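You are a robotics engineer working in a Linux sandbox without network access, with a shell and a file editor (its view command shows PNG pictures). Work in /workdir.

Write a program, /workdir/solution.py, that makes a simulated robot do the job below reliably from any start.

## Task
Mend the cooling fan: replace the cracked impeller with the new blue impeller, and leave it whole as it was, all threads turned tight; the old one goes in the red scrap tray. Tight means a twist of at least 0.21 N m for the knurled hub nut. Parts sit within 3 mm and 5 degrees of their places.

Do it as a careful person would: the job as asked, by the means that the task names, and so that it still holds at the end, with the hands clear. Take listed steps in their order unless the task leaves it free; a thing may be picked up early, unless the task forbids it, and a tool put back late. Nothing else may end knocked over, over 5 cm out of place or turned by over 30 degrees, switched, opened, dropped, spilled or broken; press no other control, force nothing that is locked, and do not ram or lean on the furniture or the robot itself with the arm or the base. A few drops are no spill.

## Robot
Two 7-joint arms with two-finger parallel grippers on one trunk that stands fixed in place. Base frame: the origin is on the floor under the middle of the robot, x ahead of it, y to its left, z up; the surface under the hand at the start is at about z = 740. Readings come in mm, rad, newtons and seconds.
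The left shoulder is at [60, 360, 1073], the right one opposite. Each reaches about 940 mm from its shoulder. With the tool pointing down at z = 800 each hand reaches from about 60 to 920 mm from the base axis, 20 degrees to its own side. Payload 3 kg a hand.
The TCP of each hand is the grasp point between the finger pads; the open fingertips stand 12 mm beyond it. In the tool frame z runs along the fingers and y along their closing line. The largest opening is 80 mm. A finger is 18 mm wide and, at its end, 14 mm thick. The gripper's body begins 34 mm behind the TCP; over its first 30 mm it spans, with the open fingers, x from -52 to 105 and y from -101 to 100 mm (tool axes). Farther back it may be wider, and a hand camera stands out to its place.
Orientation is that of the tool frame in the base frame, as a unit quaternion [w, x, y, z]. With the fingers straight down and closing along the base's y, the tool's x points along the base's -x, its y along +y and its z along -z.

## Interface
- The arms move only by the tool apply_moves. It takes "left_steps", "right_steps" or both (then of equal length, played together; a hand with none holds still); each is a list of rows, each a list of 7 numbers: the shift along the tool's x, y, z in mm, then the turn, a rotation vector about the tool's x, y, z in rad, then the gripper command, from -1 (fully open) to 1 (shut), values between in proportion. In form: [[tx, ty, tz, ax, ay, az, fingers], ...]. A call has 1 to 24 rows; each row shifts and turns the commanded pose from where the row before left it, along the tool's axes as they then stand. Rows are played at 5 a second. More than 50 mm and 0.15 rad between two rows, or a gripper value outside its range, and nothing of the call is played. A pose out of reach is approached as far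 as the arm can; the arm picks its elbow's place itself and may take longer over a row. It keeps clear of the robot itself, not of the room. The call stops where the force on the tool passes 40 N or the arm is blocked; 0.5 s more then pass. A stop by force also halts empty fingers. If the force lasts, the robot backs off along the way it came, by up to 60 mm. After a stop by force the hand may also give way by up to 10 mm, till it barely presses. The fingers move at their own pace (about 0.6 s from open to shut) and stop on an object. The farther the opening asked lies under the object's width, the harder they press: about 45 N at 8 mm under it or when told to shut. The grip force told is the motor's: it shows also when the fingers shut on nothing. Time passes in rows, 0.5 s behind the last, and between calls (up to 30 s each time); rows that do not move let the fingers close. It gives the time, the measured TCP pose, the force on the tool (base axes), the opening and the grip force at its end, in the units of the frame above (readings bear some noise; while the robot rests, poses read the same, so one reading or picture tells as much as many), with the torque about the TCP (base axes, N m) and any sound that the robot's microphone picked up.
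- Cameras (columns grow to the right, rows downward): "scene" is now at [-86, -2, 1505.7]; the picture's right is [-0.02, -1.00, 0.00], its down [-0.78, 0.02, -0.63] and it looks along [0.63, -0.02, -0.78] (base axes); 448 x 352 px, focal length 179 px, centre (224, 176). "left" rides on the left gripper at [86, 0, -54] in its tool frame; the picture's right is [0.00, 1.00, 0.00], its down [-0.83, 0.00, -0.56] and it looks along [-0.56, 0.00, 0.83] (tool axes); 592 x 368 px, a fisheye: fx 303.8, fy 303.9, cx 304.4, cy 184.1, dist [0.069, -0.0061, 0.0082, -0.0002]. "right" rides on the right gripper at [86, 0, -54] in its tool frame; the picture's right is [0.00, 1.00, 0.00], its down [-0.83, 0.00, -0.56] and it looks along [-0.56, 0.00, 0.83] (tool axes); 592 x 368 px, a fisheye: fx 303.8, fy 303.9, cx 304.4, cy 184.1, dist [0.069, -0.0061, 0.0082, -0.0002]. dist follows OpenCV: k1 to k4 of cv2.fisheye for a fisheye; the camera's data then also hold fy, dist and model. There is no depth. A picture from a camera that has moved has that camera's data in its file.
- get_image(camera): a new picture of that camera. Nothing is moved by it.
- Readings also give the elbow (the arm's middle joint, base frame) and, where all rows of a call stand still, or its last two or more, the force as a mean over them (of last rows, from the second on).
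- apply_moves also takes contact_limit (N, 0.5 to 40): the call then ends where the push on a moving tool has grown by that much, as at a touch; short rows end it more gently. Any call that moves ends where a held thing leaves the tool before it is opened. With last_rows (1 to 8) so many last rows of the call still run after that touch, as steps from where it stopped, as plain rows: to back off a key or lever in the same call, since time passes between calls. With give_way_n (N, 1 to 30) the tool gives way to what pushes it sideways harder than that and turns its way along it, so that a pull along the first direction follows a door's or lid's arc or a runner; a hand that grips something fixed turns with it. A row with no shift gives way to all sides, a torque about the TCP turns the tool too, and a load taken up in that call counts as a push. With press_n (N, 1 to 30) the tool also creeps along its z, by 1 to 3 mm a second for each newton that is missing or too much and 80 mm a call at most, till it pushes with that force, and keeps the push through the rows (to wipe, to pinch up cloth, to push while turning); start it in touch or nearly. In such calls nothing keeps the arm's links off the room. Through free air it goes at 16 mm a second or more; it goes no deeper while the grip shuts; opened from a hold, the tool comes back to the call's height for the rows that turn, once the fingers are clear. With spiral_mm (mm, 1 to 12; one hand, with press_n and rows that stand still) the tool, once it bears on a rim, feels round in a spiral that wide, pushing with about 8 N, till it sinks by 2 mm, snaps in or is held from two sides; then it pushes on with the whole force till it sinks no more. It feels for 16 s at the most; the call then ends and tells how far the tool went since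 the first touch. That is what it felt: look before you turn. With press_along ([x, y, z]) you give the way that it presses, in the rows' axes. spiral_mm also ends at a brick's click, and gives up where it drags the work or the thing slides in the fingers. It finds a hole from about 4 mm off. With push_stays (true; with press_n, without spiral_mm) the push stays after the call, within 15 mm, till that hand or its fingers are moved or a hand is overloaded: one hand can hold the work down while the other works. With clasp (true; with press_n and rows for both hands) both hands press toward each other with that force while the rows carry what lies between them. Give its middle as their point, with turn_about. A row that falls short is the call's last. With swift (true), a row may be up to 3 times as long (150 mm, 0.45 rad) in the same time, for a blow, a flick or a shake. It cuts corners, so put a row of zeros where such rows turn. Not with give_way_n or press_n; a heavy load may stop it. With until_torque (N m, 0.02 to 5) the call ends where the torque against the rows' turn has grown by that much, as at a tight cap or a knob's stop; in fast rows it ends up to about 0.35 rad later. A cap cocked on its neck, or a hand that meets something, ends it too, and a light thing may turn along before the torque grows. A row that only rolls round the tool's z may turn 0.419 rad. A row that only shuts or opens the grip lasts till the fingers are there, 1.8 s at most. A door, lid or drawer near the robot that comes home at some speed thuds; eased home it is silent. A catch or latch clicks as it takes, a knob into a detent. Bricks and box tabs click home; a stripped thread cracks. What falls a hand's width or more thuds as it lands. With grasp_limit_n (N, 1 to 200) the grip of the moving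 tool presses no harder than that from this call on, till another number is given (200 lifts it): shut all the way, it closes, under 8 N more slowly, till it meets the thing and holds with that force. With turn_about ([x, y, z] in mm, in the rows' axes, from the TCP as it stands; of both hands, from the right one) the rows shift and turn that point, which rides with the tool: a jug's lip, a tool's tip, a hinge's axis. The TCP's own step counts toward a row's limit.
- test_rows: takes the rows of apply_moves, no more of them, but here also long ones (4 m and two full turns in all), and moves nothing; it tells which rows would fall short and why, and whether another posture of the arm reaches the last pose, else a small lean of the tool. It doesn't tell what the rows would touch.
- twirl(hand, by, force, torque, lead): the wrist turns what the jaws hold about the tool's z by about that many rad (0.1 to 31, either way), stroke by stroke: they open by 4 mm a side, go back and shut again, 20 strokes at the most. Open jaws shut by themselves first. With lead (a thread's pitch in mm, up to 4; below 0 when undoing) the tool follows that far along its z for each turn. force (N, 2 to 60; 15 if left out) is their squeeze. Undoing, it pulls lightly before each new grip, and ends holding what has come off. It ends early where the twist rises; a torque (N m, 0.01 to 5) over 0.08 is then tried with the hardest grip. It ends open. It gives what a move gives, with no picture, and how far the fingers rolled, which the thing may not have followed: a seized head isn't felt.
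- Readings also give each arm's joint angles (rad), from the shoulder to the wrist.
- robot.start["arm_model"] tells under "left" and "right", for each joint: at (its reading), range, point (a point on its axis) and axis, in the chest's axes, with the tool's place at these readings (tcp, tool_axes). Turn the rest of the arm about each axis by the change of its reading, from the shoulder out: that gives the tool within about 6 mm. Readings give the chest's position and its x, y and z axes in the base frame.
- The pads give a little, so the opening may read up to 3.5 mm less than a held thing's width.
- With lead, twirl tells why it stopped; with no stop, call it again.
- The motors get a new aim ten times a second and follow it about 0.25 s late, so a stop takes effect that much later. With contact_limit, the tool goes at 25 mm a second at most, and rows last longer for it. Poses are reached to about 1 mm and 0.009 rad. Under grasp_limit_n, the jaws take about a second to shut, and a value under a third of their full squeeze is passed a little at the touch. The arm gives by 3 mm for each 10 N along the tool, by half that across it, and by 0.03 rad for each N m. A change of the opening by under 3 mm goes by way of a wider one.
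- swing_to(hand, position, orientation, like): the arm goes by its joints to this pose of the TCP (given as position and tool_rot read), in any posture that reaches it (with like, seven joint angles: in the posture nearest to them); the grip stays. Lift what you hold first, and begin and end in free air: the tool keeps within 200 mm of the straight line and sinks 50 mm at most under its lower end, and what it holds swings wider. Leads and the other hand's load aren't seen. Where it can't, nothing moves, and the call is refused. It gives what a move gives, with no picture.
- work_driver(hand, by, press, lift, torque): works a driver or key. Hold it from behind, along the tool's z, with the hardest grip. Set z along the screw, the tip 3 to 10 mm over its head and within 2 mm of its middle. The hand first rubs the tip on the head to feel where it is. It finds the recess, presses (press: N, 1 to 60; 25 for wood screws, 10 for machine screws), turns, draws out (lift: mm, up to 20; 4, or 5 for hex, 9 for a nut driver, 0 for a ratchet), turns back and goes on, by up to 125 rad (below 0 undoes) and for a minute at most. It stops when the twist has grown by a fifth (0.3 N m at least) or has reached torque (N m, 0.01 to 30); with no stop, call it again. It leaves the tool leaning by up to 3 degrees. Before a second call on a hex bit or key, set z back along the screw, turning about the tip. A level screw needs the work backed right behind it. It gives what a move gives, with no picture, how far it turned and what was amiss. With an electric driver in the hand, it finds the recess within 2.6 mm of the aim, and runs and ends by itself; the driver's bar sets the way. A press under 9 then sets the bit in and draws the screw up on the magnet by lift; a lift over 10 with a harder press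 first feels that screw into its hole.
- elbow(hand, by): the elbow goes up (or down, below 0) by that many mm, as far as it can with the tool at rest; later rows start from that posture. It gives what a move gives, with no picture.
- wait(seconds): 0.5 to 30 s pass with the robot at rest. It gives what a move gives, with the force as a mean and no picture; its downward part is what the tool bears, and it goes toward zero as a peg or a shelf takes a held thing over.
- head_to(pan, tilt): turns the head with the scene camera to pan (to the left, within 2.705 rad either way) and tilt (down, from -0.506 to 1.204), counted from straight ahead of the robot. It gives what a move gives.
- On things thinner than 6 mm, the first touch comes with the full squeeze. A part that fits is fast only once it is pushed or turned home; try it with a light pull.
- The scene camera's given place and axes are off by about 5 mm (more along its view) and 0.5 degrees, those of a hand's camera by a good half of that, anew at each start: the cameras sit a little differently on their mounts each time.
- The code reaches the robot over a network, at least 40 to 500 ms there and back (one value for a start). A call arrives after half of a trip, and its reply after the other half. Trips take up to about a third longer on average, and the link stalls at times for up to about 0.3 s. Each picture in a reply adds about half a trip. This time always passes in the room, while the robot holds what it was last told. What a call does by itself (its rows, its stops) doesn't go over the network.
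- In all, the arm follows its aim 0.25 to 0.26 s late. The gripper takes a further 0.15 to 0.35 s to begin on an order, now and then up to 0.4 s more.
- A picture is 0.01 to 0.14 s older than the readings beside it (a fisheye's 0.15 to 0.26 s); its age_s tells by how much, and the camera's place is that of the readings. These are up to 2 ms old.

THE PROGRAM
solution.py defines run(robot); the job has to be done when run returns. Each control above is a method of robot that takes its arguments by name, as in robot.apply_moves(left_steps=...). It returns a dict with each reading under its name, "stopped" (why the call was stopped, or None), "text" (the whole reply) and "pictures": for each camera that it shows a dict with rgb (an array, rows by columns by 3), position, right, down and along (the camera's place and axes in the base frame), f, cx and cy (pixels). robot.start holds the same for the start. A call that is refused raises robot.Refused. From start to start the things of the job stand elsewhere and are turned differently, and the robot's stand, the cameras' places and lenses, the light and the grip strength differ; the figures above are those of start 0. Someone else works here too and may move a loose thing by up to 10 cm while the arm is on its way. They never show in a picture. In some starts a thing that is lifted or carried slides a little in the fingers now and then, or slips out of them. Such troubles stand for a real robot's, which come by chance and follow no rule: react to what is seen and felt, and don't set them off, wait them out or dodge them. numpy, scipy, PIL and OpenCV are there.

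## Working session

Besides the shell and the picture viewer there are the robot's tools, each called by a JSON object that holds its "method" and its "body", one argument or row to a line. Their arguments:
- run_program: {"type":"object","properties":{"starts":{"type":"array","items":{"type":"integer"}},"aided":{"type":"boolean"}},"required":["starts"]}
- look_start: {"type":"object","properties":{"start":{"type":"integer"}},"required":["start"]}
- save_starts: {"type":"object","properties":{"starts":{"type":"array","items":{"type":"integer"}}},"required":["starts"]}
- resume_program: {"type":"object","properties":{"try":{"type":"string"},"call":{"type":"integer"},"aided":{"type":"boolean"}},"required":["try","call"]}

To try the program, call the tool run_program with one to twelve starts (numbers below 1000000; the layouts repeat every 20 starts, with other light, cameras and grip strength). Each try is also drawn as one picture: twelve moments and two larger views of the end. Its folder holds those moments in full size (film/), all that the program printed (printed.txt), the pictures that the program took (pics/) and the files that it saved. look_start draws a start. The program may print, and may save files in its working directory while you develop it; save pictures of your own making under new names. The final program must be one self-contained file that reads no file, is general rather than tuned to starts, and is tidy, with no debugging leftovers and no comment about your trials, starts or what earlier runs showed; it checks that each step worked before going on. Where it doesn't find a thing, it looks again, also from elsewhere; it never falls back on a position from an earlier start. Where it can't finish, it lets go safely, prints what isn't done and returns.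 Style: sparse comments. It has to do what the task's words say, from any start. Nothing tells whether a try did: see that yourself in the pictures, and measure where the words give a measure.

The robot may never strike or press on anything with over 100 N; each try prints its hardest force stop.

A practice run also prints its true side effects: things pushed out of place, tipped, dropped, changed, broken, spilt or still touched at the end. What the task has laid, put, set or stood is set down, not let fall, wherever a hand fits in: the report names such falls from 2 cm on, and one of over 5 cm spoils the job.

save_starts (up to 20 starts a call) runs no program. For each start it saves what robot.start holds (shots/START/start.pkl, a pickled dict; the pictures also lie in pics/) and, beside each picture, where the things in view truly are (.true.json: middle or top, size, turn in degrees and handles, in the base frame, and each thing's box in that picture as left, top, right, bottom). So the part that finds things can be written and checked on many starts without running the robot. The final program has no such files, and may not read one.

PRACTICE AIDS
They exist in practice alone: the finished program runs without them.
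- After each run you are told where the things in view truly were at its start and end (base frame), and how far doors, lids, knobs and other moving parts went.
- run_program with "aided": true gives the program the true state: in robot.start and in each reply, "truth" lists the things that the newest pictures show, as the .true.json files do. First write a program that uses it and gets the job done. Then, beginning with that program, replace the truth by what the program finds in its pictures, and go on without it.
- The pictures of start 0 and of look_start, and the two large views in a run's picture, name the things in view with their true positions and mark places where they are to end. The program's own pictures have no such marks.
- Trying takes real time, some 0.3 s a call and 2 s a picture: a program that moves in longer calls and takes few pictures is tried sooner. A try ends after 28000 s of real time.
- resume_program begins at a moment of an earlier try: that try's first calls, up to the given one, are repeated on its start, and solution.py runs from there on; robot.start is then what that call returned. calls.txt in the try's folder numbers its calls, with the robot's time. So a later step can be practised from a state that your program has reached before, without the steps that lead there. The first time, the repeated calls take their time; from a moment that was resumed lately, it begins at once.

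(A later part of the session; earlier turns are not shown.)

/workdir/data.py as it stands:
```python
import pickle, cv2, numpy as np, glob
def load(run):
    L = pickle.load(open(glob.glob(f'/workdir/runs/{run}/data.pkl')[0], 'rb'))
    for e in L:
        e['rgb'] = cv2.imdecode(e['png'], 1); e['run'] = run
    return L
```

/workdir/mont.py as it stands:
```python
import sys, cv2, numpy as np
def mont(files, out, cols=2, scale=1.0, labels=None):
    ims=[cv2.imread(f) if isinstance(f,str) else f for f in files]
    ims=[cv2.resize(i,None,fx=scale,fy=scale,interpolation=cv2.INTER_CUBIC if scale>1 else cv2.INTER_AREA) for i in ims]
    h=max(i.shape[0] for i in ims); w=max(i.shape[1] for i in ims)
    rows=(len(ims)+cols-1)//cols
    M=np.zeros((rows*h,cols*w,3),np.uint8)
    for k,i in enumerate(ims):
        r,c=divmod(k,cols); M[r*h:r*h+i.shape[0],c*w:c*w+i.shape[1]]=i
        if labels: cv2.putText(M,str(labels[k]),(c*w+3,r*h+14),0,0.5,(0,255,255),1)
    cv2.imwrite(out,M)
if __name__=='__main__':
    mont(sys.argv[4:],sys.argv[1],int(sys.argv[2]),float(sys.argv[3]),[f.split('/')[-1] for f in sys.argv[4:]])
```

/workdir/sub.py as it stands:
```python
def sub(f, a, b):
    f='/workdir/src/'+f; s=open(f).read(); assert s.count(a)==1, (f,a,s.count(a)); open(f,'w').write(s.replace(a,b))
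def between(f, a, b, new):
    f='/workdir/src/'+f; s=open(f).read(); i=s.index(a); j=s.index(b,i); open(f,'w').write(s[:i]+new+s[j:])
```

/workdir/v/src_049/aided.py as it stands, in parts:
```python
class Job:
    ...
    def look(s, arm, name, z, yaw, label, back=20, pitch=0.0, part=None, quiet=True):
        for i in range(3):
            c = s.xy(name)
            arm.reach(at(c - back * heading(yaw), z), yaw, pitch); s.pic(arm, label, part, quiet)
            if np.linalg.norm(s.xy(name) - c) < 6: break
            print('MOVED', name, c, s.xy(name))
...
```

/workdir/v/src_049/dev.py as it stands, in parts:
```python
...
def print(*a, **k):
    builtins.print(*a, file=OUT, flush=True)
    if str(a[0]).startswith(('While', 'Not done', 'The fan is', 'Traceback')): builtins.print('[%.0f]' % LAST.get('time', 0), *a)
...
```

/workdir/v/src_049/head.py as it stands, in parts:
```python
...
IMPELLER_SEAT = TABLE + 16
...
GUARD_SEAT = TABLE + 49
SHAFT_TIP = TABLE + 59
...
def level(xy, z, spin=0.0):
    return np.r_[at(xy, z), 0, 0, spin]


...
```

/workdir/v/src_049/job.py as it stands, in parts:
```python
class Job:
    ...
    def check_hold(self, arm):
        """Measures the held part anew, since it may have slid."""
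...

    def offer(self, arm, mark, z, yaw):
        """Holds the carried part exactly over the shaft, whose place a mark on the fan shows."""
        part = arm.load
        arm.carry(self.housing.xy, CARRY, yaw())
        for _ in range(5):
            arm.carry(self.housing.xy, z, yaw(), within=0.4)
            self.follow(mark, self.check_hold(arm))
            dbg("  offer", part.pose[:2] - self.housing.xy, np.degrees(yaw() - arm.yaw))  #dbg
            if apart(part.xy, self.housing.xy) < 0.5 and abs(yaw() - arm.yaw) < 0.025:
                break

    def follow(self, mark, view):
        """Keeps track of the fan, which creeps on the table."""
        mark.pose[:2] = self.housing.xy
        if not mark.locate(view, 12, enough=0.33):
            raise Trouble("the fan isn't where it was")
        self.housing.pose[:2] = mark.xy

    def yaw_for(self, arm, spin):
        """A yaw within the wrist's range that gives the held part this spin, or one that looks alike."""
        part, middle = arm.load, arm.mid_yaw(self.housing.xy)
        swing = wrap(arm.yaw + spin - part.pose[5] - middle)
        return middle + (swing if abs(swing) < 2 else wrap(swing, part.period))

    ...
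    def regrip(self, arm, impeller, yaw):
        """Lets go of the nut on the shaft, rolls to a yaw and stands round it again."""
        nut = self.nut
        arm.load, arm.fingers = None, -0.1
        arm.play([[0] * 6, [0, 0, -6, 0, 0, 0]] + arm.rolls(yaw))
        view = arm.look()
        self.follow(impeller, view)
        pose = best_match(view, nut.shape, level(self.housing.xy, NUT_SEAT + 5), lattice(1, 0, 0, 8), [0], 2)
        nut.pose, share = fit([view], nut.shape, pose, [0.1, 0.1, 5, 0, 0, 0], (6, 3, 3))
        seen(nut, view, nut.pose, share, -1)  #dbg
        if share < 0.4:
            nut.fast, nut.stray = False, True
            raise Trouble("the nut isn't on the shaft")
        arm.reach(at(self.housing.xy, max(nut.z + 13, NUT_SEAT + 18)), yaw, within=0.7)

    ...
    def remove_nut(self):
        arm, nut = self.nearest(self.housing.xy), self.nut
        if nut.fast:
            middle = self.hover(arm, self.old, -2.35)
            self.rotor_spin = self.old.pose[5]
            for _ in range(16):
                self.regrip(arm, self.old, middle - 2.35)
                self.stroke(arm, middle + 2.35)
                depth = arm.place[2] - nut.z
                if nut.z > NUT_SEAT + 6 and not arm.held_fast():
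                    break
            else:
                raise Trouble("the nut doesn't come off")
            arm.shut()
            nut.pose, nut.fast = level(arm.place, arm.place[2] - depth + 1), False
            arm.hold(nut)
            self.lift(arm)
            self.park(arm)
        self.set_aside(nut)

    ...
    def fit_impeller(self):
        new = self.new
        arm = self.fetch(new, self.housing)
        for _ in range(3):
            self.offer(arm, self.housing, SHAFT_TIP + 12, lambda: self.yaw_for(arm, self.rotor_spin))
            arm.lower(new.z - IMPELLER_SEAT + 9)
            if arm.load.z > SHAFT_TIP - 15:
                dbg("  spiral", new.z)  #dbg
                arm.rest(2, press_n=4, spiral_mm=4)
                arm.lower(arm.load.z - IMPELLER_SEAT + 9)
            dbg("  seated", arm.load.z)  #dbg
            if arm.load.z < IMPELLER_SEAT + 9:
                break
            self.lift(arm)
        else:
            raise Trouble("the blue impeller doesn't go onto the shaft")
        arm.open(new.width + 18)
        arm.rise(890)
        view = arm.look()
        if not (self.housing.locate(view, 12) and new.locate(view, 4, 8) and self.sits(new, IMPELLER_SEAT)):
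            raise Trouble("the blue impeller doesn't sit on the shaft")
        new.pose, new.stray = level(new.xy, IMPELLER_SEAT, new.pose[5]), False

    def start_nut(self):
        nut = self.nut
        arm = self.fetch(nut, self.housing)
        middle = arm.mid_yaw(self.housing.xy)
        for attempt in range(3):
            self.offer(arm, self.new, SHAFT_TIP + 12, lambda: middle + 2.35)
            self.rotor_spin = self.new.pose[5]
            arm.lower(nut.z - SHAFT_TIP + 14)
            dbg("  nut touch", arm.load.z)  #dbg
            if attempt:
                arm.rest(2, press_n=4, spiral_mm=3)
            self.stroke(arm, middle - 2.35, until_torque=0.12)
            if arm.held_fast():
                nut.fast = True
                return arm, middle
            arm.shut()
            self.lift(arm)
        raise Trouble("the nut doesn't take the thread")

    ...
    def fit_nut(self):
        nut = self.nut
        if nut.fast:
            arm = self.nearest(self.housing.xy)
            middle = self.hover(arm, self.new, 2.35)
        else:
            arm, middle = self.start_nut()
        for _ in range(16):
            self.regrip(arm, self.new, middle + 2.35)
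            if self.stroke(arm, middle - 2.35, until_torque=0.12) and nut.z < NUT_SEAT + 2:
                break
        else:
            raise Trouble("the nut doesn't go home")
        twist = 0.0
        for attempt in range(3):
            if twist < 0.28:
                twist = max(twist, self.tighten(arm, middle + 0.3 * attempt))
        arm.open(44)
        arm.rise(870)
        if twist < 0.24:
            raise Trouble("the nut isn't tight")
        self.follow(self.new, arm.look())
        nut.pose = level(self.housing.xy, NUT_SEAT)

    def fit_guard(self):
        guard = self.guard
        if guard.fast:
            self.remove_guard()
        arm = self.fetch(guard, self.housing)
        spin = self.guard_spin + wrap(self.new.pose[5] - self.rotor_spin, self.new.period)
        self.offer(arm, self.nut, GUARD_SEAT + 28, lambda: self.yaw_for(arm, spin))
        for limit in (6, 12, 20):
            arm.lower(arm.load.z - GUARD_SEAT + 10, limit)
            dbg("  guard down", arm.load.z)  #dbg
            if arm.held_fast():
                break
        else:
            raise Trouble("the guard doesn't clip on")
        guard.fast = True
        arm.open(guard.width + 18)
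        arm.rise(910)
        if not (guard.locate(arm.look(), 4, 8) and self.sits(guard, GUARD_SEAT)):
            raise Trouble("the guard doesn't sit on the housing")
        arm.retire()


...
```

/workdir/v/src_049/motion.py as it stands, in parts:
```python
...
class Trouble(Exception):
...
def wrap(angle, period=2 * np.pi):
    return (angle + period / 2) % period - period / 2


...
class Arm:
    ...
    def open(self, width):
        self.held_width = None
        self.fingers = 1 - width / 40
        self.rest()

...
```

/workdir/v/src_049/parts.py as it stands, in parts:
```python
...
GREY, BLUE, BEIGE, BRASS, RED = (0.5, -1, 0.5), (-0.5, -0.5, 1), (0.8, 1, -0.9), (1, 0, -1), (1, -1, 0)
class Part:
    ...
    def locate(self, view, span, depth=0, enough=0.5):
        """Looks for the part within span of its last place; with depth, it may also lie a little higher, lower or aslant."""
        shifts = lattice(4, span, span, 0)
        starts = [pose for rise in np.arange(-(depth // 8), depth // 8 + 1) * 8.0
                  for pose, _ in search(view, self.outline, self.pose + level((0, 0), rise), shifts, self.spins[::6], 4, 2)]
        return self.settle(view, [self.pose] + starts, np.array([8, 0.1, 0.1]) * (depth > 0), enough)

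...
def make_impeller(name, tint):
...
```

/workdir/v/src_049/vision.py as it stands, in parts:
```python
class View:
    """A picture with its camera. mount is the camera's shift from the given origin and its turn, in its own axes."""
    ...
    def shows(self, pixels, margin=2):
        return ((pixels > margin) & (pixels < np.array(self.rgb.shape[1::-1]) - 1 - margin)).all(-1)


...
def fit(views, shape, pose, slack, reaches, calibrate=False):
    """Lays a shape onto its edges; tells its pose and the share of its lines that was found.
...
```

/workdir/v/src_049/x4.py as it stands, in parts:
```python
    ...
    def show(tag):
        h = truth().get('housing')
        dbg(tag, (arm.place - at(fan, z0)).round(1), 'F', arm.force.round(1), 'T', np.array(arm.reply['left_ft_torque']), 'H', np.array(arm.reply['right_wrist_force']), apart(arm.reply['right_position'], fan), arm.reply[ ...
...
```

View /workdir/v/end049.png

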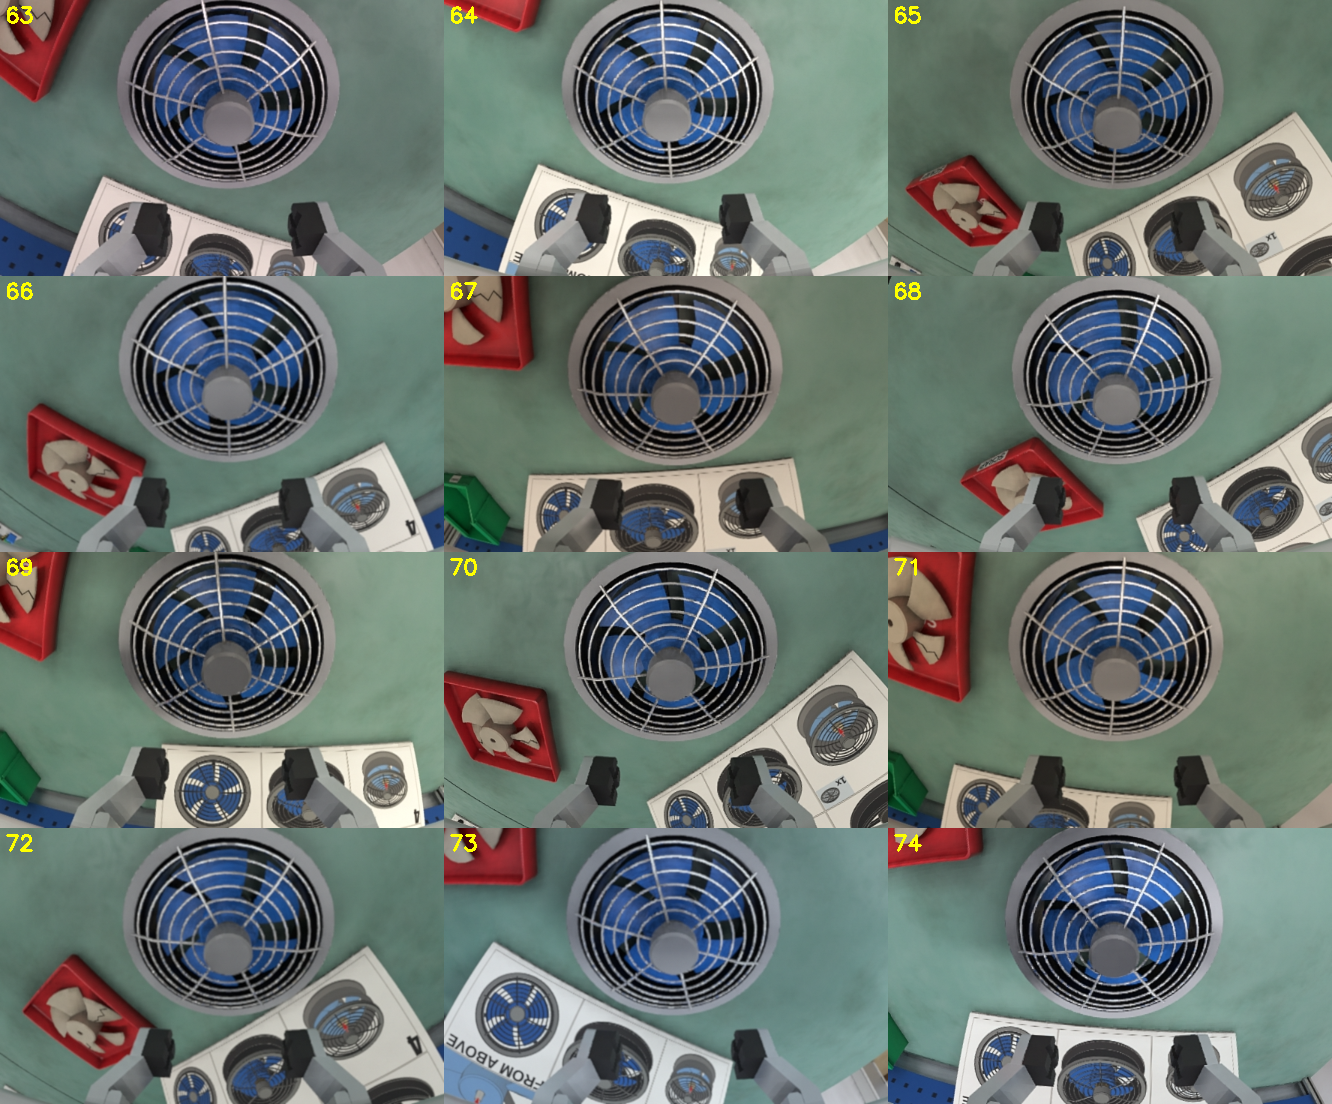

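```bash
cd /workdir && python - <<'E'
import pickle, glob, numpy as np
for d in sorted(glob.glob('runs/048_start*')):
    L=pickle.load(open(d+'/data.pkl','rb'))
    out=[];last=None
    ph={}
    for e in L:
        T=e['truth']
        if 'housing' in T: ph.setdefault(e['phase'],[]).append((T['housing']['yaw'], T.get('old',{}).get('yaw'), T.get('new',{}).get('yaw')))
    h0=ph['find the fan'][0][0]
    s=d[-7:]+' '
    for k,v in ph.items():
        s+='%s %.0f..%.0f'%(k.split()[0], v[0][0]-h0, v[-1][0]-h0)
        if k.startswith('undo'): s+=' (old-h %s)'%[round(a[1]-a[0]) for a in (v[0],v[-1]) if a[1] is not None]
        if k.startswith('screw'): s+=' (new-h %s)'%[round((a[2]-a[0]+36)%72-36) for a in (v[0],v[-1]) if a[2] is not None]
        s+='; '
    print(s)
E
for s in 69 72 74 66; do echo $s; cat runs/049_start$s/printed.txt; done; grep -c . runs/049_start69/calls.txt; ls runs/049_start69/pics/*.png | tail -14
```

```text
start43 find 0..0; take 0..0; undo 0..1 (old-h [0, 0]); put 1..1; put 1..1; screw 1..1 (new-h [0, -1]); clip 1..1; 
start52 find 0..0; take 0..0; undo 0..0 (old-h [0, 0]); put 0..0; put 0..0; screw 0..-6 (new-h [0, 0]); clip -6..-6; 
start53 find 0..0; take 0..0; undo 0..2 (old-h [0, -1]); put 2..2; put 2..1; screw 1..0 (new-h [-1, -2]); clip 0..0; 
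start54 find 0..0; take 0..0; undo 0..0 (old-h [0, 0]); put 0..0; put 0..0; screw 0..1 (new-h [0, 0]); clip 1..1; 
start55 find 0..0; take 0..0; undo 0..1 (old-h [0, 0]); put 1..1; put 1..1; screw 1..-3 (new-h [-1, -1]); clip -3..-3; 
start56 find 0..0; take 0..0; undo 0..1 (old-h [0, 0]); put 1..1; put 1..1; screw 1..-1 (new-h [-1, -1]); clip -1..-1; 
start57 find 0..0; take 0..0; undo 0..2 (old-h [0, 0]); put 2..2; put 2..2; screw 2..1 (new-h [-2, -1]); clip 1..1; 
start58 find 0..0; take 0..0; undo 0..2 (old-h [0, 0]); put 2..2; put 2..2; screw 2..-2 (new-h [-3, -2]); clip -2..-2; 
start59 find 0..0; take 0..0; undo 0..0 (old-h [0, 0]); put 0..0; put 0..0; screw 0..0 (new-h [0, 0]); clip 0..0; 
start60 find 0..0; take 0..0; undo 0..1 (old-h [0, 0]); put 1..1; put 1..1; screw 1..-2 (new-h [-1, -2]); clip -2..-2; 
start61 find 0..0; take 0..0; undo 0..2 (old-h [0, 0]); put 2..2; put 2..2; screw 2..-3 (new-h [-2, -1]); clip -3..-3; 
start62 find 0..0; take 0..0; undo 0..0 (old-h [0, 0]); put 0..0; put 0..0; screw 0..-2 (new-h [0, 0]); clip -2..-2; 
69
While trying to clip the guard on: the fan isn't where it was
The fan is mended.
72
While trying to screw the hub nut tight: the fingers missed the nut
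The fan is mended.
74
While trying to put the blue impeller on the shaft: the views of the blue impeller don't agree
While trying to put the blue impeller on the shaft: the blue impeller slipped out of the left hand
While trying to screw the hub nut tight: the nut slipped out of the right hand
The fan is mended.
66
While trying to put the blue impeller on the shaft: the blue impeller isn't under the hand
While trying to put the blue impeller on the shaft: the blue impeller slipped out of the left hand
The fan is mended.
406
runs/049_start69/pics/385_left.png
runs/049_start69/pics/390_left.png
runs/049_start69/pics/396_left.png
runs/049_start69/pics/405_left.png
runs/049_start69/pics/409_left.png
runs/049_start69/pics/410_scene.png
runs/049_start69/pics/419_left.png
runs/049_start69/pics/422_left.png
runs/049_start69/pics/425_left.png
runs/049_start69/pics/430_left.png
runs/049_start69/pics/436_left.png
runs/049_start69/pics/440_left.png
runs/049_start69/pics/443_left.png
runs/049_start69/pics/450_left.png
```

```bash
cd /workdir && python - <<'E'
import cv2, numpy as np
fs=['390_left','396_left','405_left','409_left','436_left','440_left']
t=[cv2.imread(f'runs/049_start69/pics/{f}.png') for f in fs]
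for im,f in zip(t,fs): cv2.putText(im,f,(5,22),0,0.7,(0,255,255),2)
cv2.imwrite('v/m.png',np.vstack([np.hstack(t[i:i+2]) for i in (0,2,4)]))
E
ls runs/049_start69/pics/*.png | tail -22 | head -9; sed -n '345,375p' runs/049_start69/calls.txt | tr '\n' ';'
```

```text
runs/049_start69/pics/322_left.png
runs/049_start69/pics/327_left.png
runs/049_start69/pics/336_left.png
runs/049_start69/pics/341_left.png
runs/049_start69/pics/346_left.png
runs/049_start69/pics/352_left.png
runs/049_start69/pics/378_left.png
runs/049_start69/pics/382_left.png
runs/049_start69/pics/385_left.png
345 596.1 s apply_moves;346 597.0 s apply_moves;347 597.3 s get_image;348 600.6 s apply_moves;349 602.2 s apply_moves;350 603.8 s apply_moves;351 606.1 s apply_moves;352 607.1 s apply_moves;353 607.5 s get_image;354 610.6 s apply_moves;355 611.6 s apply_moves;356 612.7 s apply_moves;357 613.8 s apply_moves;358 614.8 s apply_moves;359 615.9 s apply_moves;360 616.9 s apply_moves;361 617.1 s get_image;362 619.7 s apply_moves;363 620.7 s apply_moves;364 621.7 s apply_moves;365 621.9 s get_image;366 623.3 s get_image;367 625.5 s apply_moves;368 629.1 s apply_moves;369 632.0 s apply_moves;370 633.3 s apply_moves;371 634.9 s apply_moves;372 637.7 s apply_moves;373 641.0 s apply_moves;374 642.8 s apply_moves;375 643.1 s get_image;
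```

View /workdir/v/m.png

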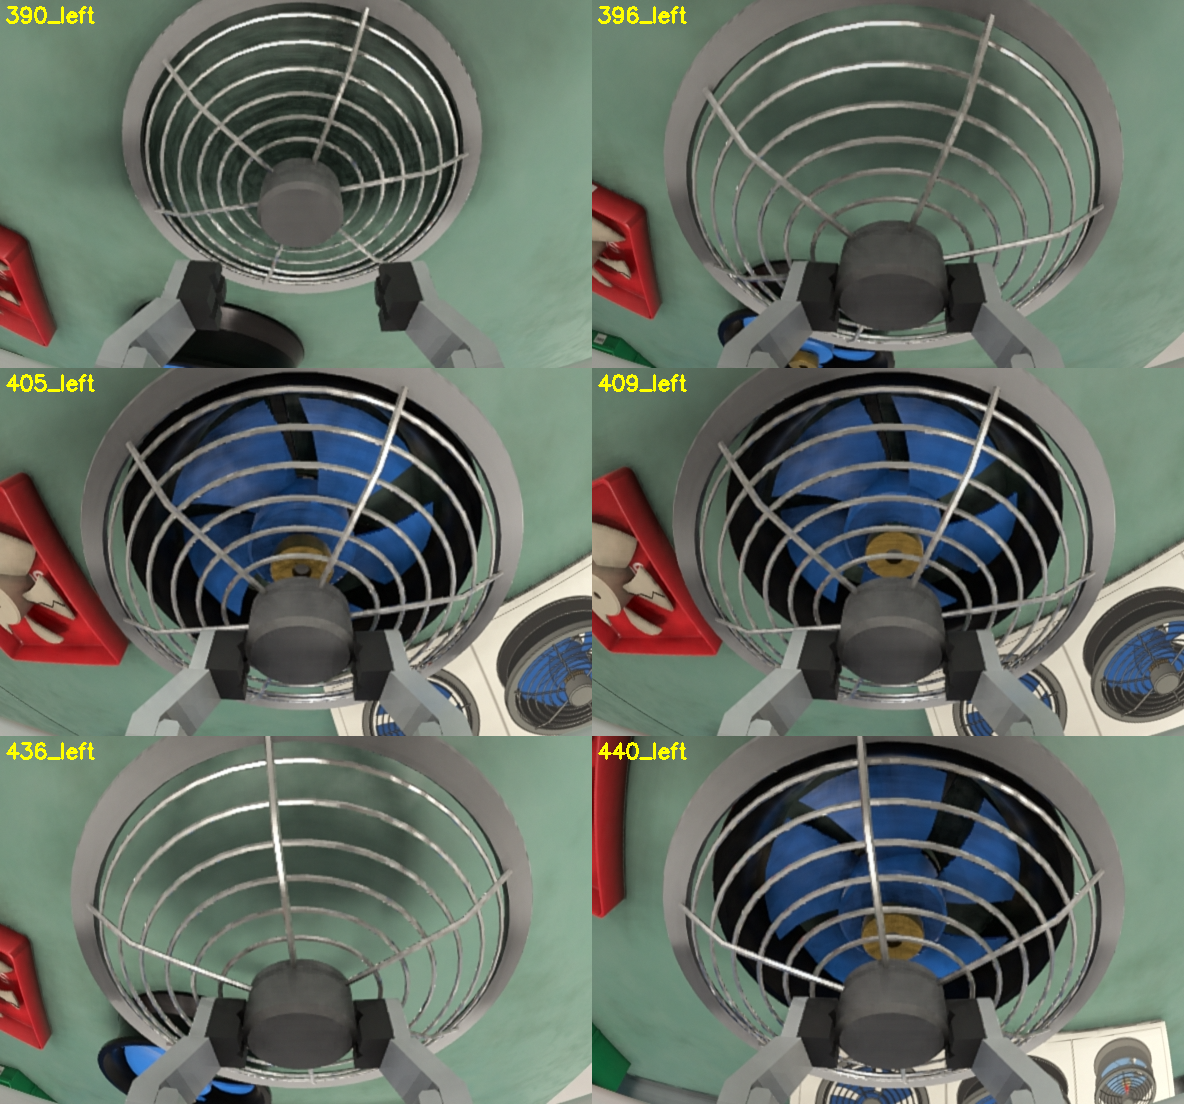

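```bash
cd /workdir && cat lib.py | head -30; cat > /tmp/t_mark.py <<'E'
import sys; sys.path.insert(0,'/workdir')
import pickle, glob, numpy as np, cv2
src=''.join(l for f in ('head','vision','parts') for l in open(f'/workdir/src/{f}.py') if not l.rstrip().endswith('#dbg'))
exec(src)
np.set_printoptions(suppress=True, precision=2)
for d in sorted(glob.glob('/workdir/runs/048_start*')):
    L=pickle.load(open(d+'/data.pkl','rb'))
    for e in L:
        if e['phase'].startswith('clip') and e['label']=='look<check_hold' or e['phase'].startswith('clip') and 'offer' in e['label']:
            T=e['truth']
            nuts=[s for s in e['seen'] if s[0]=='nut']
            if not nuts: continue
            p=dict(e); p['rgb']=cv2.imdecode(e['png'],1)
            v=View(p,np.array(e[e['camera']+'_position']),e['mount'])
            new=make_impeller('blue',BLUE); h=np.array(T['housing']['centre'][:2])
            best=max(nuts,key=lambda s:s[2])
            new.pose=level(h+[1,-1],IMPELLER_SEAT,0)
            sh=[]
            ok=new.locate(v,12,enough=0.33)
            pose,share=fit([v],new.shape,new.pose,[10,10,0,0,0,.2],(4,3))
            print(d[-7:],'nut %.2f'%best[2],best[1][:2]-h,'new',ok,'%.2f'%share,new.xy-h,'diff',new.xy-best[1][:2])
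E
python /tmp/t_mark.py
```

```text
SEEN=[]
def dbg(*a): pass
def sighted(*a): pass
def seen(part,view,pose,share,give): SEEN.append((pose.copy(),share))
for f in ('head','vision','parts'): exec(open(f'/workdir/src/{f}.py').read())
import os, pickle, time
from data import load
from mont import mont
np.set_printoptions(precision=2, suppress=True, linewidth=170)
BOTTOM={'guard':18.5,'housing':29.5,'nut':7,'new':16,'old':16,'tray':14}
LEV=np.array([0,-40.7,-93.6,0,0,0])
PARTS=dict(housing=make_housing(),guard=make_guard(),old=make_impeller('old',BEIGE),new=make_impeller('new',BLUE),nut=Nut(),tray=make_tray())
def true_pose(e,name):
    t=e['truth'][name]; return np.array([*t['centre'][:2],np.mean(t['foot_top_z'])-BOTTOM[name],0,0,np.radians(t['yaw'])])
def tool(e):
    w,x,y,z=e[e['camera']+'_tool_rot']; return np.array(e[e['camera']+'_position']),Rotation.from_quat([x,y,z,w]).as_matrix()
def view(e,mount=None):
    if e['camera']=='scene': return View(e,np.array(e['position']),np.zeros(6))
    return View(e,np.array(e[e['camera']+'_position']),LEV.copy() if mount is None else mount)
def draw(view,shape,pose,found=None,scale=2):
    im=cv2.resize(view.rgb.astype(np.uint8)[:,:,::-1],None,fx=scale,fy=scale,interpolation=cv2.INTER_CUBIC)
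    for l in shape:
        p,uv,n,c=trace(view,l,pose,3)
        for q in view.project(placed(pose,p)): cv2.circle(im,tuple(np.round((q+0.5)*scale-0.5).astype(int)),1,(0,0,255),-1)
    return im
def ortho(v,c,z,half=80,step=0.25,yaw=0):
    g=np.arange(-half,half,step); X,Y=np.meshgrid(g,-g); P=np.stack([X,Y,0*X],-1)@turn(0,0,yaw).T+[c[0],c[1],z]
    return v.sample(v.project(P)).astype(np.uint8)[:,:,::-1].copy()
start43 nut 0.69 [-0.37 -0.43] new True 0.55 [-0.23  0.31] diff [0.14 0.74]
start43 nut 0.74 [-0.5  -0.39] new True 0.52 [-0.41  0.29] diff [0.08 0.68]
start43 nut 0.57 [-0.54 -0.36] new True 0.55 [-0.38  0.31] diff [0.16 0.67]
start52 nut 0.74 [0.36 0.27] new True 0.53 [ 0.08 -0.31] diff [-0.28 -0.57]
start52 nut 0.75 [0.66 0.  ] new True 0.52 [ 0.34 -0.54] diff [-0.32 -0.54]
start52 nut 0.74 [0.33 0.35] new True 0.57 [ 0.08 -0.24] diff [-0.25 -0.59]
start52 nut 0.79 [0.46 0.37] new True 0.54 [ 0.23 -0.17] diff [-0.23 -0.55]
start52 nut 0.72 [0.24 0.1 ] new True 0.56 [ 0.06 -0.45] diff [-0.18 -0.55]
start53 nut 0.63 [ 0.36 -0.33] new True 0.59 [0.6  0.15] diff [0.24 0.49]
start53 nut 0.62 [ 0.34 -0.15] new True 0.56 [0.66 0.4 ] diff [0.32 0.55]
start53 nut 0.56 [ 0.18 -0.36] new True 0.53 [0.67 0.21] diff [0.49 0.57]
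start53 nut 0.57 [-0.09 -0.48] new True 0.52 [0.46 0.07] diff [0.55 0.56]
start54 nut 0.66 [-0.53 -0.09] new True 0.53 [-0.58  0.48] diff [-0.05  0.56]
start54 nut 0.63 [-0.13  0.07] new True 0.52 [-0.29  0.59] diff [-0.16  0.52]
start54 nut 0.68 [-0.13  0.03] new True 0.52 [-0.2  0.5] diff [-0.06  0.47]
start55 nut 0.68 [-0.45  0.38] new True 0.54 [0.23 0.25] diff [ 0.68 -0.13]
start55 nut 0.72 [-0.31  0.06] new True 0.56 [0.17 0.1 ] diff [0.48 0.04]
start56 nut 0.62 [-0.65  0.08] new True 0.51 [-0.58  0.59] diff [0.08 0.51]
start56 nut 0.71 [-0.61  0.16] new True 0.54 [-0.34  0.59] diff [0.27 0.43]
start57 nut 0.68 [-0.53  0.19] new True 0.51 [ 0.17 -0.01] diff [ 0.71 -0.2 ]
start57 nut 0.69 [-0.94  0.35] new True 0.53 [-0.15  0.12] diff [ 0.79 -0.23]
start57 nut 0.60 [-0.73  0.06] new True 0.48 [-0.07 -0.08] diff [ 0.66 -0.14]
start58 nut 0.59 [-0.25 -0.98] new True 0.49 [ 0.5 -0.6] diff [0.75 0.38]
start58 nut 0.63 [-0.07 -0.6 ] new True 0.54 [ 0.27 -0.55] diff [0.34 0.05]
start59 nut 0.62 [-0.83 -0.03] new True 0.43 [-0.78 -0.05] diff [ 0.05 -0.01]
start59 nut 0.65 [-0.72 -0.12] new True 0.46 [-0.68 -0.25] diff [ 0.04 -0.13]
start60 nut 0.62 [-0.1   0.02] new True 0.51 [0.26 0.41] diff [0.36 0.4 ]
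start61 nut 0.65 [-0.17  0.56] new True 0.52 [0.31 0.29] diff [ 0.49 -0.27]
start62 nut 0.68 [-0.35 -0.48] new True 0.48 [-0.42 -0.37] diff [-0.07  0.11]
```

```bash
cd /workdir && cat > /tmp/ed3.py <<'E'
import sys; sys.path.insert(0,'/workdir')
from sub import *
sub('job.py', '''    def offer(self, arm, mark, z, yaw):
        """Holds the carried part exactly over the shaft, whose place a mark on the fan shows."""''',
'''    def offer(self, arm, marks, z, yaw):
        """Holds the carried part exactly over the shaft, whose place these parts of the fan show."""''')
sub('job.py', 'self.follow(mark, self.check_hold(arm))', 'self.follow(self.check_hold(arm), *marks)')
between('job.py', '    def follow(self, mark, view):', '    def yaw_for', '''    def follow(self, view, *marks):
        """Keeps track of the fan, which creeps on the table."""
        for mark in marks:
            mark.pose[:2] = self.housing.xy
            if mark.locate(view, 12, enough=0.33):
                self.housing.pose[:2] = mark.xy
                return
        raise Trouble("the fan isn't where it was")

    def note_turn(self, impeller):
        """The fan turns a little while the nut is worked; its impeller shows how far."""
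        self.guard_spin += wrap(impeller.pose[5] - self.rotor_spin, impeller.period)
        self.rotor_spin = impeller.pose[5]

''')
sub('job.py', 'self.follow(impeller, view)', 'self.follow(view, impeller)')
sub('job.py', 'self.follow(self.new, arm.look())', 'self.follow(arm.look(), self.new)')
sub('job.py', 'self.offer(arm, self.housing, SHAFT_TIP', 'self.offer(arm, [self.housing], SHAFT_TIP')
sub('job.py', 'self.offer(arm, self.new, SHAFT_TIP', 'self.offer(arm, [self.new], SHAFT_TIP')
sub('job.py', '''        spin = self.guard_spin + wrap(self.new.pose[5] - self.rotor_spin, self.new.period)
        self.offer(arm, self.nut, GUARD_SEAT + 28, lambda: self.yaw_for(arm, spin))
''', '''        self.note_turn(self.new)
        self.offer(arm, [self.nut, self.new], GUARD_SEAT + 28, lambda: self.yaw_for(arm, self.guard_spin))
''')
sub('job.py', '''                raise Trouble("the nut doesn't come off")
''', '''                raise Trouble("the nut doesn't come off")
            self.note_turn(self.old)
''')
E
python /tmp/ed3.py && ./mk.sh && grep -n "follow(\|offer(" src/job.py src/drops.py
```

```text
1225 ../solution.py
src/job.py:315:    def offer(self, arm, marks, z, yaw):
src/job.py:321:            self.follow(self.check_hold(arm), *marks)
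src/job.py:326:    def follow(self, view, *marks):
src/job.py:450:        self.follow(view, impeller)
src/job.py:513:            self.offer(arm, [self.housing], SHAFT_TIP + 12, lambda: self.yaw_for(arm, self.rotor_spin))
src/job.py:537:            self.offer(arm, [self.new], SHAFT_TIP + 12, lambda: middle + 2.35)
src/job.py:586:        self.follow(arm.look(), self.new)
src/job.py:595:        self.offer(arm, [self.nut, self.new], GUARD_SEAT + 28, lambda: self.yaw_for(arm, self.guard_spin))
```

{"method": "run_program", "body": {
  "starts": [69,75,76,77,78,79,80,81,82,83,84,85],
  "aided": true
}}

```text
start 69: the program ran to its end; ended at 667 s after 402 calls; force stops 0; side effects: none; picture: runs/050_start69/film.png
truly, at the start (base frame, mm): fan housing middle [654.0, 33.0, 770.0], turned -109.0 degrees; blue impeller middle [582.0, 276.0, 756.0], turned -39.0 degrees; knurled hub nut middle [654.0, 33.0, 795.0], turned -109.0 degrees; finger guard middle [654.0, 33.0, 808.0], turned -109.0 degrees; cracked impeller middle [654.0, 33.0, 772.0], turned -109.0 degrees; red scrap tray top [547.0, -220.0, 744.0], turned -115.0 degrees; red scrap tray middle [547.0, -220.0, 754.0], turned -115.0 degrees; leaflet middle [905.0, 158.0, 873.0], turned -90.0 degrees; green parts bin middle [905.0, -440.0, 777.0], turned -87.0 degrees
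truly, at the end (base frame, mm): fan housing middle [648.0, 37.0, 770.0], turned -111.0 degrees; blue impeller middle [648.0, 37.0, 772.0], turned -112.0 degrees; knurled hub nut middle [648.0, 37.0, 795.0], turned -137.0 degrees; finger guard middle [648.0, 37.0, 808.0], turned -112.0 degrees; cracked impeller middle [546.0, -221.0, 760.0], turned -109.0 degrees; red scrap tray top [547.0, -220.0, 744.0], turned -115.0 degrees; red scrap tray middle [547.0, -220.0, 754.0], turned -115.0 degrees
[278] While trying to undo the hub nut: the nut slipped out of the left hand
[667] The fan is mended.

start 75: the program ran to its end; ended at 584 s after 367 calls; force stops 0; side effects: none; picture: runs/050_start75/film.png
truly, at the start (base frame, mm): fan housing middle [560.0, 54.0, 770.0], turned -81.0 degrees; blue impeller middle [631.0, 276.0, 756.0], turned -96.0 degrees; knurled hub nut middle [560.0, 54.0, 795.0], turned -81.0 degrees; finger guard middle [560.0, 54.0, 808.0], turned -81.0 degrees; cracked impeller middle [560.0, 54.0, 772.0], turned -81.0 degrees; red scrap tray top [679.0, -244.0, 744.0], turned -95.0 degrees; red scrap tray middle [679.0, -244.0, 754.0], turned -95.0 degrees
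truly, at the end (base frame, mm): fan housing middle [552.0, 56.0, 770.0], turned -83.0 degrees; blue impeller middle [552.0, 56.0, 772.0], turned -83.0 degrees; knurled hub nut middle [552.0, 56.0, 795.0], turned -116.0 degrees; finger guard middle [552.0, 56.0, 808.0], turned -83.0 degrees; cracked impeller middle [679.0, -242.0, 760.0], turned -79.0 degrees; red scrap tray top [679.0, -244.0, 744.0], turned -95.0 degrees; red scrap tray middle [679.0, -244.0, 754.0], turned -95.0 degrees
[584] The fan is mended.

start 76: the program ran to its end; ended at 615 s after 405 calls; force stops 0; side effects: none; picture: runs/050_start76/film.png
truly, at the start (base frame, mm): fan housing middle [599.0, 13.0, 770.0], turned -46.0 degrees; blue impeller middle [611.0, 286.0, 756.0], turned 90.0 degrees; knurled hub nut middle [599.0, 13.0, 795.0], turned -46.0 degrees; finger guard middle [599.0, 13.0, 808.0], turned -46.0 degrees; cracked impeller middle [599.0, 13.0, 772.0], turned -46.0 degrees; red scrap tray top [622.0, -249.0, 744.0], turned -56.0 degrees; red scrap tray middle [622.0, -249.0, 754.0], turned -56.0 degrees
truly, at the end (base frame, mm): fan housing middle [595.0, 12.0, 770.0], turned -50.0 degrees; blue impeller middle [595.0, 11.0, 772.0], turned 94.0 degrees; knurled hub nut middle [595.0, 12.0, 795.0], turned -58.0 degrees; finger guard middle [595.0, 12.0, 808.0], turned -50.0 degrees; cracked impeller middle [622.0, -249.0, 760.0], turned -46.0 degrees; red scrap tray top [622.0, -249.0, 744.0], turned -56.0 degrees; red scrap tray middle [622.0, -249.0, 754.0], turned -56.0 degrees
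[369] While trying to screw the hub nut tight: the nut isn't under the hand
[615] The fan is mended.

start 77: the program ran to its end; ended at 573 s after 378 calls; force stops 0; side effects: none; picture: runs/050_start77/film.png
truly, at the start (base frame, mm): fan housing middle [568.0, -49.0, 770.0], turned -69.0 degrees; blue impeller middle [632.0, 222.0, 756.0], turned 30.0 degrees; knurled hub nut middle [568.0, -49.0, 795.0], turned -69.0 degrees; finger guard middle [568.0, -49.0, 808.0], turned -69.0 degrees; cracked impeller middle [568.0, -49.0, 772.0], turned -69.0 degrees; red scrap tray top [610.0, -277.0, 744.0], turned -91.0 degrees; red scrap tray middle [610.0, -277.0, 754.0], turned -91.0 degrees; leaflet middle [900.0, -116.0, 873.0], turned -98.0 degrees
truly, at the end (base frame, mm): fan housing middle [564.0, -51.0, 770.0], turned -68.0 degrees; blue impeller middle [565.0, -51.0, 772.0], turned -67.0 degrees; knurled hub nut middle [564.0, -51.0, 795.0], turned -6.0 degrees; finger guard middle [564.0, -51.0, 808.0], turned -68.0 degrees; cracked impeller middle [609.0, -277.0, 760.0], turned -67.0 degrees; red scrap tray top [610.0, -277.0, 744.0], turned -91.0 degrees; red scrap tray middle [610.0, -277.0, 754.0], turned -91.0 degrees
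[572] The fan is mended.

start 78: the program ran to its end; ended at 595 s after 398 calls; force stops 0; side effects: none; picture: runs/050_start78/film.png
truly, at the start (base frame, mm): fan housing middle [622.0, -94.0, 770.0], turned -73.0 degrees; blue impeller middle [563.0, 145.0, 756.0], turned 75.0 degrees; knurled hub nut middle [622.0, -94.0, 795.0], turned -73.0 degrees; finger guard middle [622.0, -94.0, 808.0], turned -73.0 degrees; cracked impeller middle [622.0, -94.0, 772.0], turned -73.0 degrees; red scrap tray top [625.0, -392.0, 744.0], turned -62.0 degrees; red scrap tray middle [625.0, -392.0, 754.0], turned -62.0 degrees
truly, at the end (base frame, mm): fan housing middle [619.0, -97.0, 770.0], turned -73.0 degrees; blue impeller middle [619.0, -97.0, 772.0], turned 72.0 degrees; knurled hub nut middle [619.0, -97.0, 795.0], turned -29.0 degrees; finger guard middle [619.0, -97.0, 808.0], turned -73.0 degrees; cracked impeller middle [624.0, -393.0, 760.0], turned -72.0 degrees; red scrap tray top [625.0, -392.0, 744.0], turned -62.0 degrees; red scrap tray middle [625.0, -392.0, 754.0], turned -62.0 degrees
[536] While trying to clip the guard on: the guard slipped out of the right hand
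[595] The fan is mended.

start 79: the program ran to its end; ended at 749 s after 410 calls; force stops 0; side effects: none; picture: runs/050_start79/film.png
truly, at the start (base frame, mm): fan housing middle [758.0, 94.0, 770.0], turned -72.0 degrees; blue impeller middle [686.0, 324.0, 756.0], turned 145.0 degrees; knurled hub nut middle [758.0, 94.0, 795.0], turned -72.0 degrees; finger guard middle [758.0, 94.0, 808.0], turned -72.0 degrees; cracked impeller middle [758.0, 94.0, 772.0], turned -72.0 degrees; red scrap tray top [731.0, -189.0, 744.0], turned -67.0 degrees; red scrap tray middle [731.0, -189.0, 754.0], turned -67.0 degrees
truly, at the end (base frame, mm): fan housing middle [752.0, 96.0, 770.0], turned -74.0 degrees; blue impeller middle [751.0, 97.0, 772.0], turned 142.0 degrees; knurled hub nut middle [752.0, 96.0, 795.0], turned -90.0 degrees; finger guard middle [752.0, 96.0, 808.0], turned -74.0 degrees; cracked impeller middle [730.0, -189.0, 760.0], turned -75.0 degrees; red scrap tray top [731.0, -189.0, 744.0], turned -67.0 degrees; red scrap tray middle [731.0, -189.0, 754.0], turned -67.0 degrees
[108] While trying to take the guard off: the guard slipped out of the left hand
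[749] The fan is mended.

start 80: the program ran to its end; ended at 640 s after 430 calls; force stops 0; side effects: none; picture: runs/050_start80/film.png
truly, at the start (base frame, mm): fan housing middle [479.0, 3.0, 770.0], turned -108.0 degrees; blue impeller middle [591.0, 336.0, 756.0], turned -85.0 degrees; knurled hub nut middle [479.0, 3.0, 795.0], turned -108.0 degrees; finger guard middle [479.0, 3.0, 808.0], turned -108.0 degrees; cracked impeller middle [479.0, 3.0, 772.0], turned -108.0 degrees; red scrap tray top [592.0, -272.0, 744.0], turned -99.0 degrees; red scrap tray middle [592.0, -272.0, 754.0], turned -99.0 degrees; leaflet middle [851.0, 12.0, 873.0], turned -80.0 degrees; green parts bin middle [905.0, -490.0, 777.0], turned -87.0 degrees
truly, at the end (base frame, mm): fan housing middle [475.0, 7.0, 770.0], turned -109.0 degrees; blue impeller middle [475.0, 7.0, 772.0], turned 179.0 degrees; knurled hub nut middle [475.0, 7.0, 795.0], turned -51.0 degrees; finger guard middle [475.0, 7.0, 808.0], turned -109.0 degrees; cracked impeller middle [594.0, -273.0, 760.0], turned -107.0 degrees; red scrap tray top [592.0, -272.0, 744.0], turned -99.0 degrees; red scrap tray middle [592.0, -272.0, 754.0], turned -99.0 degrees
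[381] While trying to screw the hub nut tight: the nut slipped out of the right hand
[577] While trying to clip the guard on: the guard isn't under the hand
[640] The fan is mended.

start 81: the program ran to its end; ended at 608 s after 395 calls; force stops 0; side effects: none; picture: runs/050_start81/film.png
truly, at the start (base frame, mm): fan housing middle [540.0, 53.0, 770.0], turned -112.0 degrees; blue impeller middle [723.0, 278.0, 756.0], turned 86.0 degrees; knurled hub nut middle [540.0, 53.0, 795.0], turned -112.0 degrees; finger guard middle [540.0, 53.0, 808.0], turned -112.0 degrees; cracked impeller middle [540.0, 52.0, 772.0], turned -112.0 degrees; red scrap tray top [670.0, -254.0, 744.0], turned -91.0 degrees; red scrap tray middle [670.0, -254.0, 754.0], turned -91.0 degrees; leaflet middle [887.0, -74.0, 873.0], turned -90.0 degrees
truly, at the end (base frame, mm): fan housing middle [521.0, 59.0, 770.0], turned -115.0 degrees; blue impeller middle [520.0, 59.0, 772.0], turned 101.0 degrees; knurled hub nut middle [521.0, 59.0, 795.0], turned -80.0 degrees; finger guard middle [521.0, 59.0, 808.0], turned -115.0 degrees; cracked impeller middle [669.0, -253.0, 760.0], turned -109.0 degrees; red scrap tray top [670.0, -254.0, 744.0], turned -91.0 degrees; red scrap tray middle [670.0, -254.0, 754.0], turned -91.0 degrees
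[251] While trying to undo the hub nut: the nut slipped out of the left hand
[608] The fan is mended.

start 82: the program ran to its end; ended at 565 s after 402 calls; force stops 0; side effects: none; picture: runs/050_start82/film.png
truly, at the start (base frame, mm): fan housing middle [640.0, 127.0, 770.0], turned -87.0 degrees; blue impeller middle [597.0, 376.0, 756.0], turned -12.0 degrees; knurled hub nut middle [640.0, 127.0, 795.0], turned -87.0 degrees; finger guard middle [640.0, 127.0, 808.0], turned -87.0 degrees; cracked impeller middle [640.0, 127.0, 772.0], turned -87.0 degrees; red scrap tray top [644.0, -137.0, 744.0], turned -115.0 degrees; red scrap tray middle [644.0, -137.0, 754.0], turned -115.0 degrees
truly, at the end (base frame, mm): fan housing middle [639.0, 128.0, 770.0], turned -90.0 degrees; blue impeller middle [639.0, 128.0, 772.0], turned -18.0 degrees; knurled hub nut middle [639.0, 128.0, 795.0], turned 129.0 degrees; finger guard middle [639.0, 128.0, 808.0], turned -90.0 degrees; cracked impeller middle [643.0, -138.0, 760.0], turned -87.0 degrees; red scrap tray top [644.0, -137.0, 744.0], turned -115.0 degrees; red scrap tray middle [644.0, -137.0, 754.0], turned -115.0 degrees
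[565] The fan is mended.

start 83: the program ran to its end; ended at 621 s after 378 calls; force stops 0; side effects: none; picture: runs/050_start83/film.png
truly, at the start (base frame, mm): fan housing middle [615.0, -60.0, 770.0], turned -78.0 degrees; blue impeller middle [659.0, 188.0, 756.0], turned 98.0 degrees; knurled hub nut middle [615.0, -60.0, 795.0], turned -78.0 degrees; finger guard middle [615.0, -60.0, 808.0], turned -78.0 degrees; cracked impeller middle [615.0, -60.0, 772.0], turned -78.0 degrees; red scrap tray top [609.0, -312.0, 744.0], turned -103.0 degrees; red scrap tray middle [609.0, -312.0, 754.0], turned -103.0 degrees
truly, at the end (base frame, mm): fan housing middle [615.0, -66.0, 770.0], turned -77.0 degrees; blue impeller middle [614.0, -66.0, 772.0], turned 67.0 degrees; knurled hub nut middle [615.0, -66.0, 795.0], turned -11.0 degrees; finger guard middle [615.0, -66.0, 808.0], turned -77.0 degrees; cracked impeller middle [610.0, -311.0, 760.0], turned -76.0 degrees; red scrap tray top [609.0, -312.0, 744.0], turned -103.0 degrees; red scrap tray middle [609.0, -312.0, 754.0], turned -103.0 degrees
[621] The fan is mended.

start 84: the program ran to its end; ended at 580 s after 379 calls; force stops 0; side effects: none; picture: runs/050_start84/film.png
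truly, at the start (base frame, mm): fan housing middle [685.0, -63.0, 770.0], turned -88.0 degrees; blue impeller middle [558.0, 191.0, 756.0], turned 23.0 degrees; knurled hub nut middle [685.0, -63.0, 795.0], turned -88.0 degrees; finger guard middle [685.0, -63.0, 808.0], turned -88.0 degrees; cracked impeller middle [685.0, -63.0, 772.0], turned -88.0 degrees; red scrap tray top [611.0, -308.0, 744.0], turned -89.0 degrees; red scrap tray middle [611.0, -308.0, 754.0], turned -89.0 degrees
truly, at the end (base frame, mm): fan housing middle [690.0, -65.0, 770.0], turned -89.0 degrees; blue impeller middle [690.0, -65.0, 772.0], turned -16.0 degrees; knurled hub nut middle [690.0, -65.0, 795.0], turned 18.0 degrees; finger guard middle [690.0, -65.0, 808.0], turned -89.0 degrees; cracked impeller middle [609.0, -308.0, 760.0], turned -87.0 degrees; red scrap tray top [611.0, -308.0, 744.0], turned -89.0 degrees; red scrap tray middle [611.0, -308.0, 754.0], turned -89.0 degrees
[580] The fan is mended.

start 85: the program ran to its end; ended at 633 s after 365 calls; force stops 0; side effects: none; picture: runs/050_start85/film.png
truly, at the start (base frame, mm): fan housing middle [660.0, 49.0, 770.0], turned -103.0 degrees; blue impeller middle [691.0, 275.0, 756.0], turned -95.0 degrees; knurled hub nut middle [660.0, 49.0, 795.0], turned -103.0 degrees; finger guard middle [660.0, 49.0, 808.0], turned -103.0 degrees; cracked impeller middle [660.0, 49.0, 772.0], turned -103.0 degrees; red scrap tray top [631.0, -271.0, 744.0], turned -111.0 degrees; red scrap tray middle [631.0, -271.0, 754.0], turned -111.0 degrees
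truly, at the end (base frame, mm): fan housing middle [651.0, 51.0, 770.0], turned -106.0 degrees; blue impeller middle [652.0, 51.0, 772.0], turned -106.0 degrees; knurled hub nut middle [651.0, 51.0, 795.0], turned 136.0 degrees; finger guard middle [651.0, 51.0, 808.0], turned -106.0 degrees; cracked impeller middle [631.0, -271.0, 760.0], turned -102.0 degrees; red scrap tray top [631.0, -271.0, 744.0], turned -111.0 degrees; red scrap tray middle [631.0, -271.0, 754.0], turned -111.0 degrees
[633] The fan is mended.
```

```bash
cd /workdir && grep "state:\|=====" runs/050_start81/log.txt | cut -c1-70; grep "  stroke\|  tighten" runs/050_start81/log.txt | cut -c1-110; for d in runs/050_start*; do echo -n "${d: -7}: "; grep "  tighten" $d/log.txt | sed -E 's/.*\] (-?[0-9.]+) ([0-9.]+) \[0.0.*/\2/' | tr '\n' ' '; done
```

```text
===== find the fan
[66] state: housing [540, 53, 770] -112 t0; new [723, 278, 756] 86 t0;
===== take the guard off
[132] state: housing [540, 52, 770] -112 t0; new [723, 278, 756] 86 t0
===== undo the hub nut
[262] state: housing [532, 56, 770] -110 t0; new [723, 278, 756] 86 t0
===== undo the hub nut
[321] state: housing [531, 55, 770] -110 t0; new [723, 278, 756] 86 t0
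===== put the cracked impeller in the tray
[364] state: housing [531, 55, 770] -110 t0; new [723, 278, 756] 86 t0
===== put the blue impeller on the shaft
[405] state: housing [531, 55, 770] -110 t0; new [531, 56, 772] 106 t0
===== screw the hub nut tight
[567] state: housing [521, 58, 770] -115 t0; new [520, 59, 772] 101 t0
===== clip the guard on
[157]   stroke 788.0 False [538.9  53.  806.3] 27.0 0.02 -0.03
[168]   stroke 788.95 False [537.5  53.7 807.5] 26.7 -0.03 0.12
[180]   stroke 789.65 False [536.5  54.3 807.6] 26.8 -0.03 -0.03
[191]   stroke 790.82 False [535.5  54.2 806.1] 26.6 0.01 -0.19
[203]   stroke 791.92 False [534.3  55.9 807.4] 26.6 -0.01 0.22
[215]   stroke 792.62 False [533.3  55.7 806.4] 26.6 0.0 0.38
[227]   stroke 793.7 False [532.8  55.8 807.3] 27.0 -0.01 0.12
[239]   stroke 794.5 False [532.3  56.  808.2] 26.8 0.0 -0.29
[445]   stroke 795.0 False [529.3  55.1 810.1] 26.7 0.02 -0.19
[464]   stroke 794.48 False [527.3  57.  806.3] 26.9 -0.03 0.14
[475]   stroke 793.6 False [526.7  56.5 804.6] 26.8 0.0 -0.08
[486]   stroke 792.54 False [525.5  56.6 805.1] 26.9 0.04 -0.23
[497]   stroke 791.69 False [524.   56.6 805. ] 26.7 -0.02 -0.19
[509]   stroke 790.61 False [522.   57.3 805. ] 27.0 -0.04 0.03
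[521]   stroke 789.71 False [520.7  57.4 804.6] 26.8 -0.02 0.14
[532]   stroke 788.95 False [519.3  58.3 805.6] 26.7 -0.03 -0.34
[540]   stroke 787.95 True [519.7  58.1 805.9] 26.8 0.06 252.43
[563]   tighten 788.33 [520.9  58.4 804.5] 20.86 0.34 [0.0, 0.0, 0.08, 0.13, 0.18, 0.17, 0.19, 0.22, 0.16, 0.1
start69: 0.33 start75: 0.3 start76: 0.31 start77: 0.33 start78: 0.3 start79: 0.37 start80: 0.3 start81: 0.34 start82: 0.32 start83: 0.3 start84: 0.3 start85: 0.31 
```

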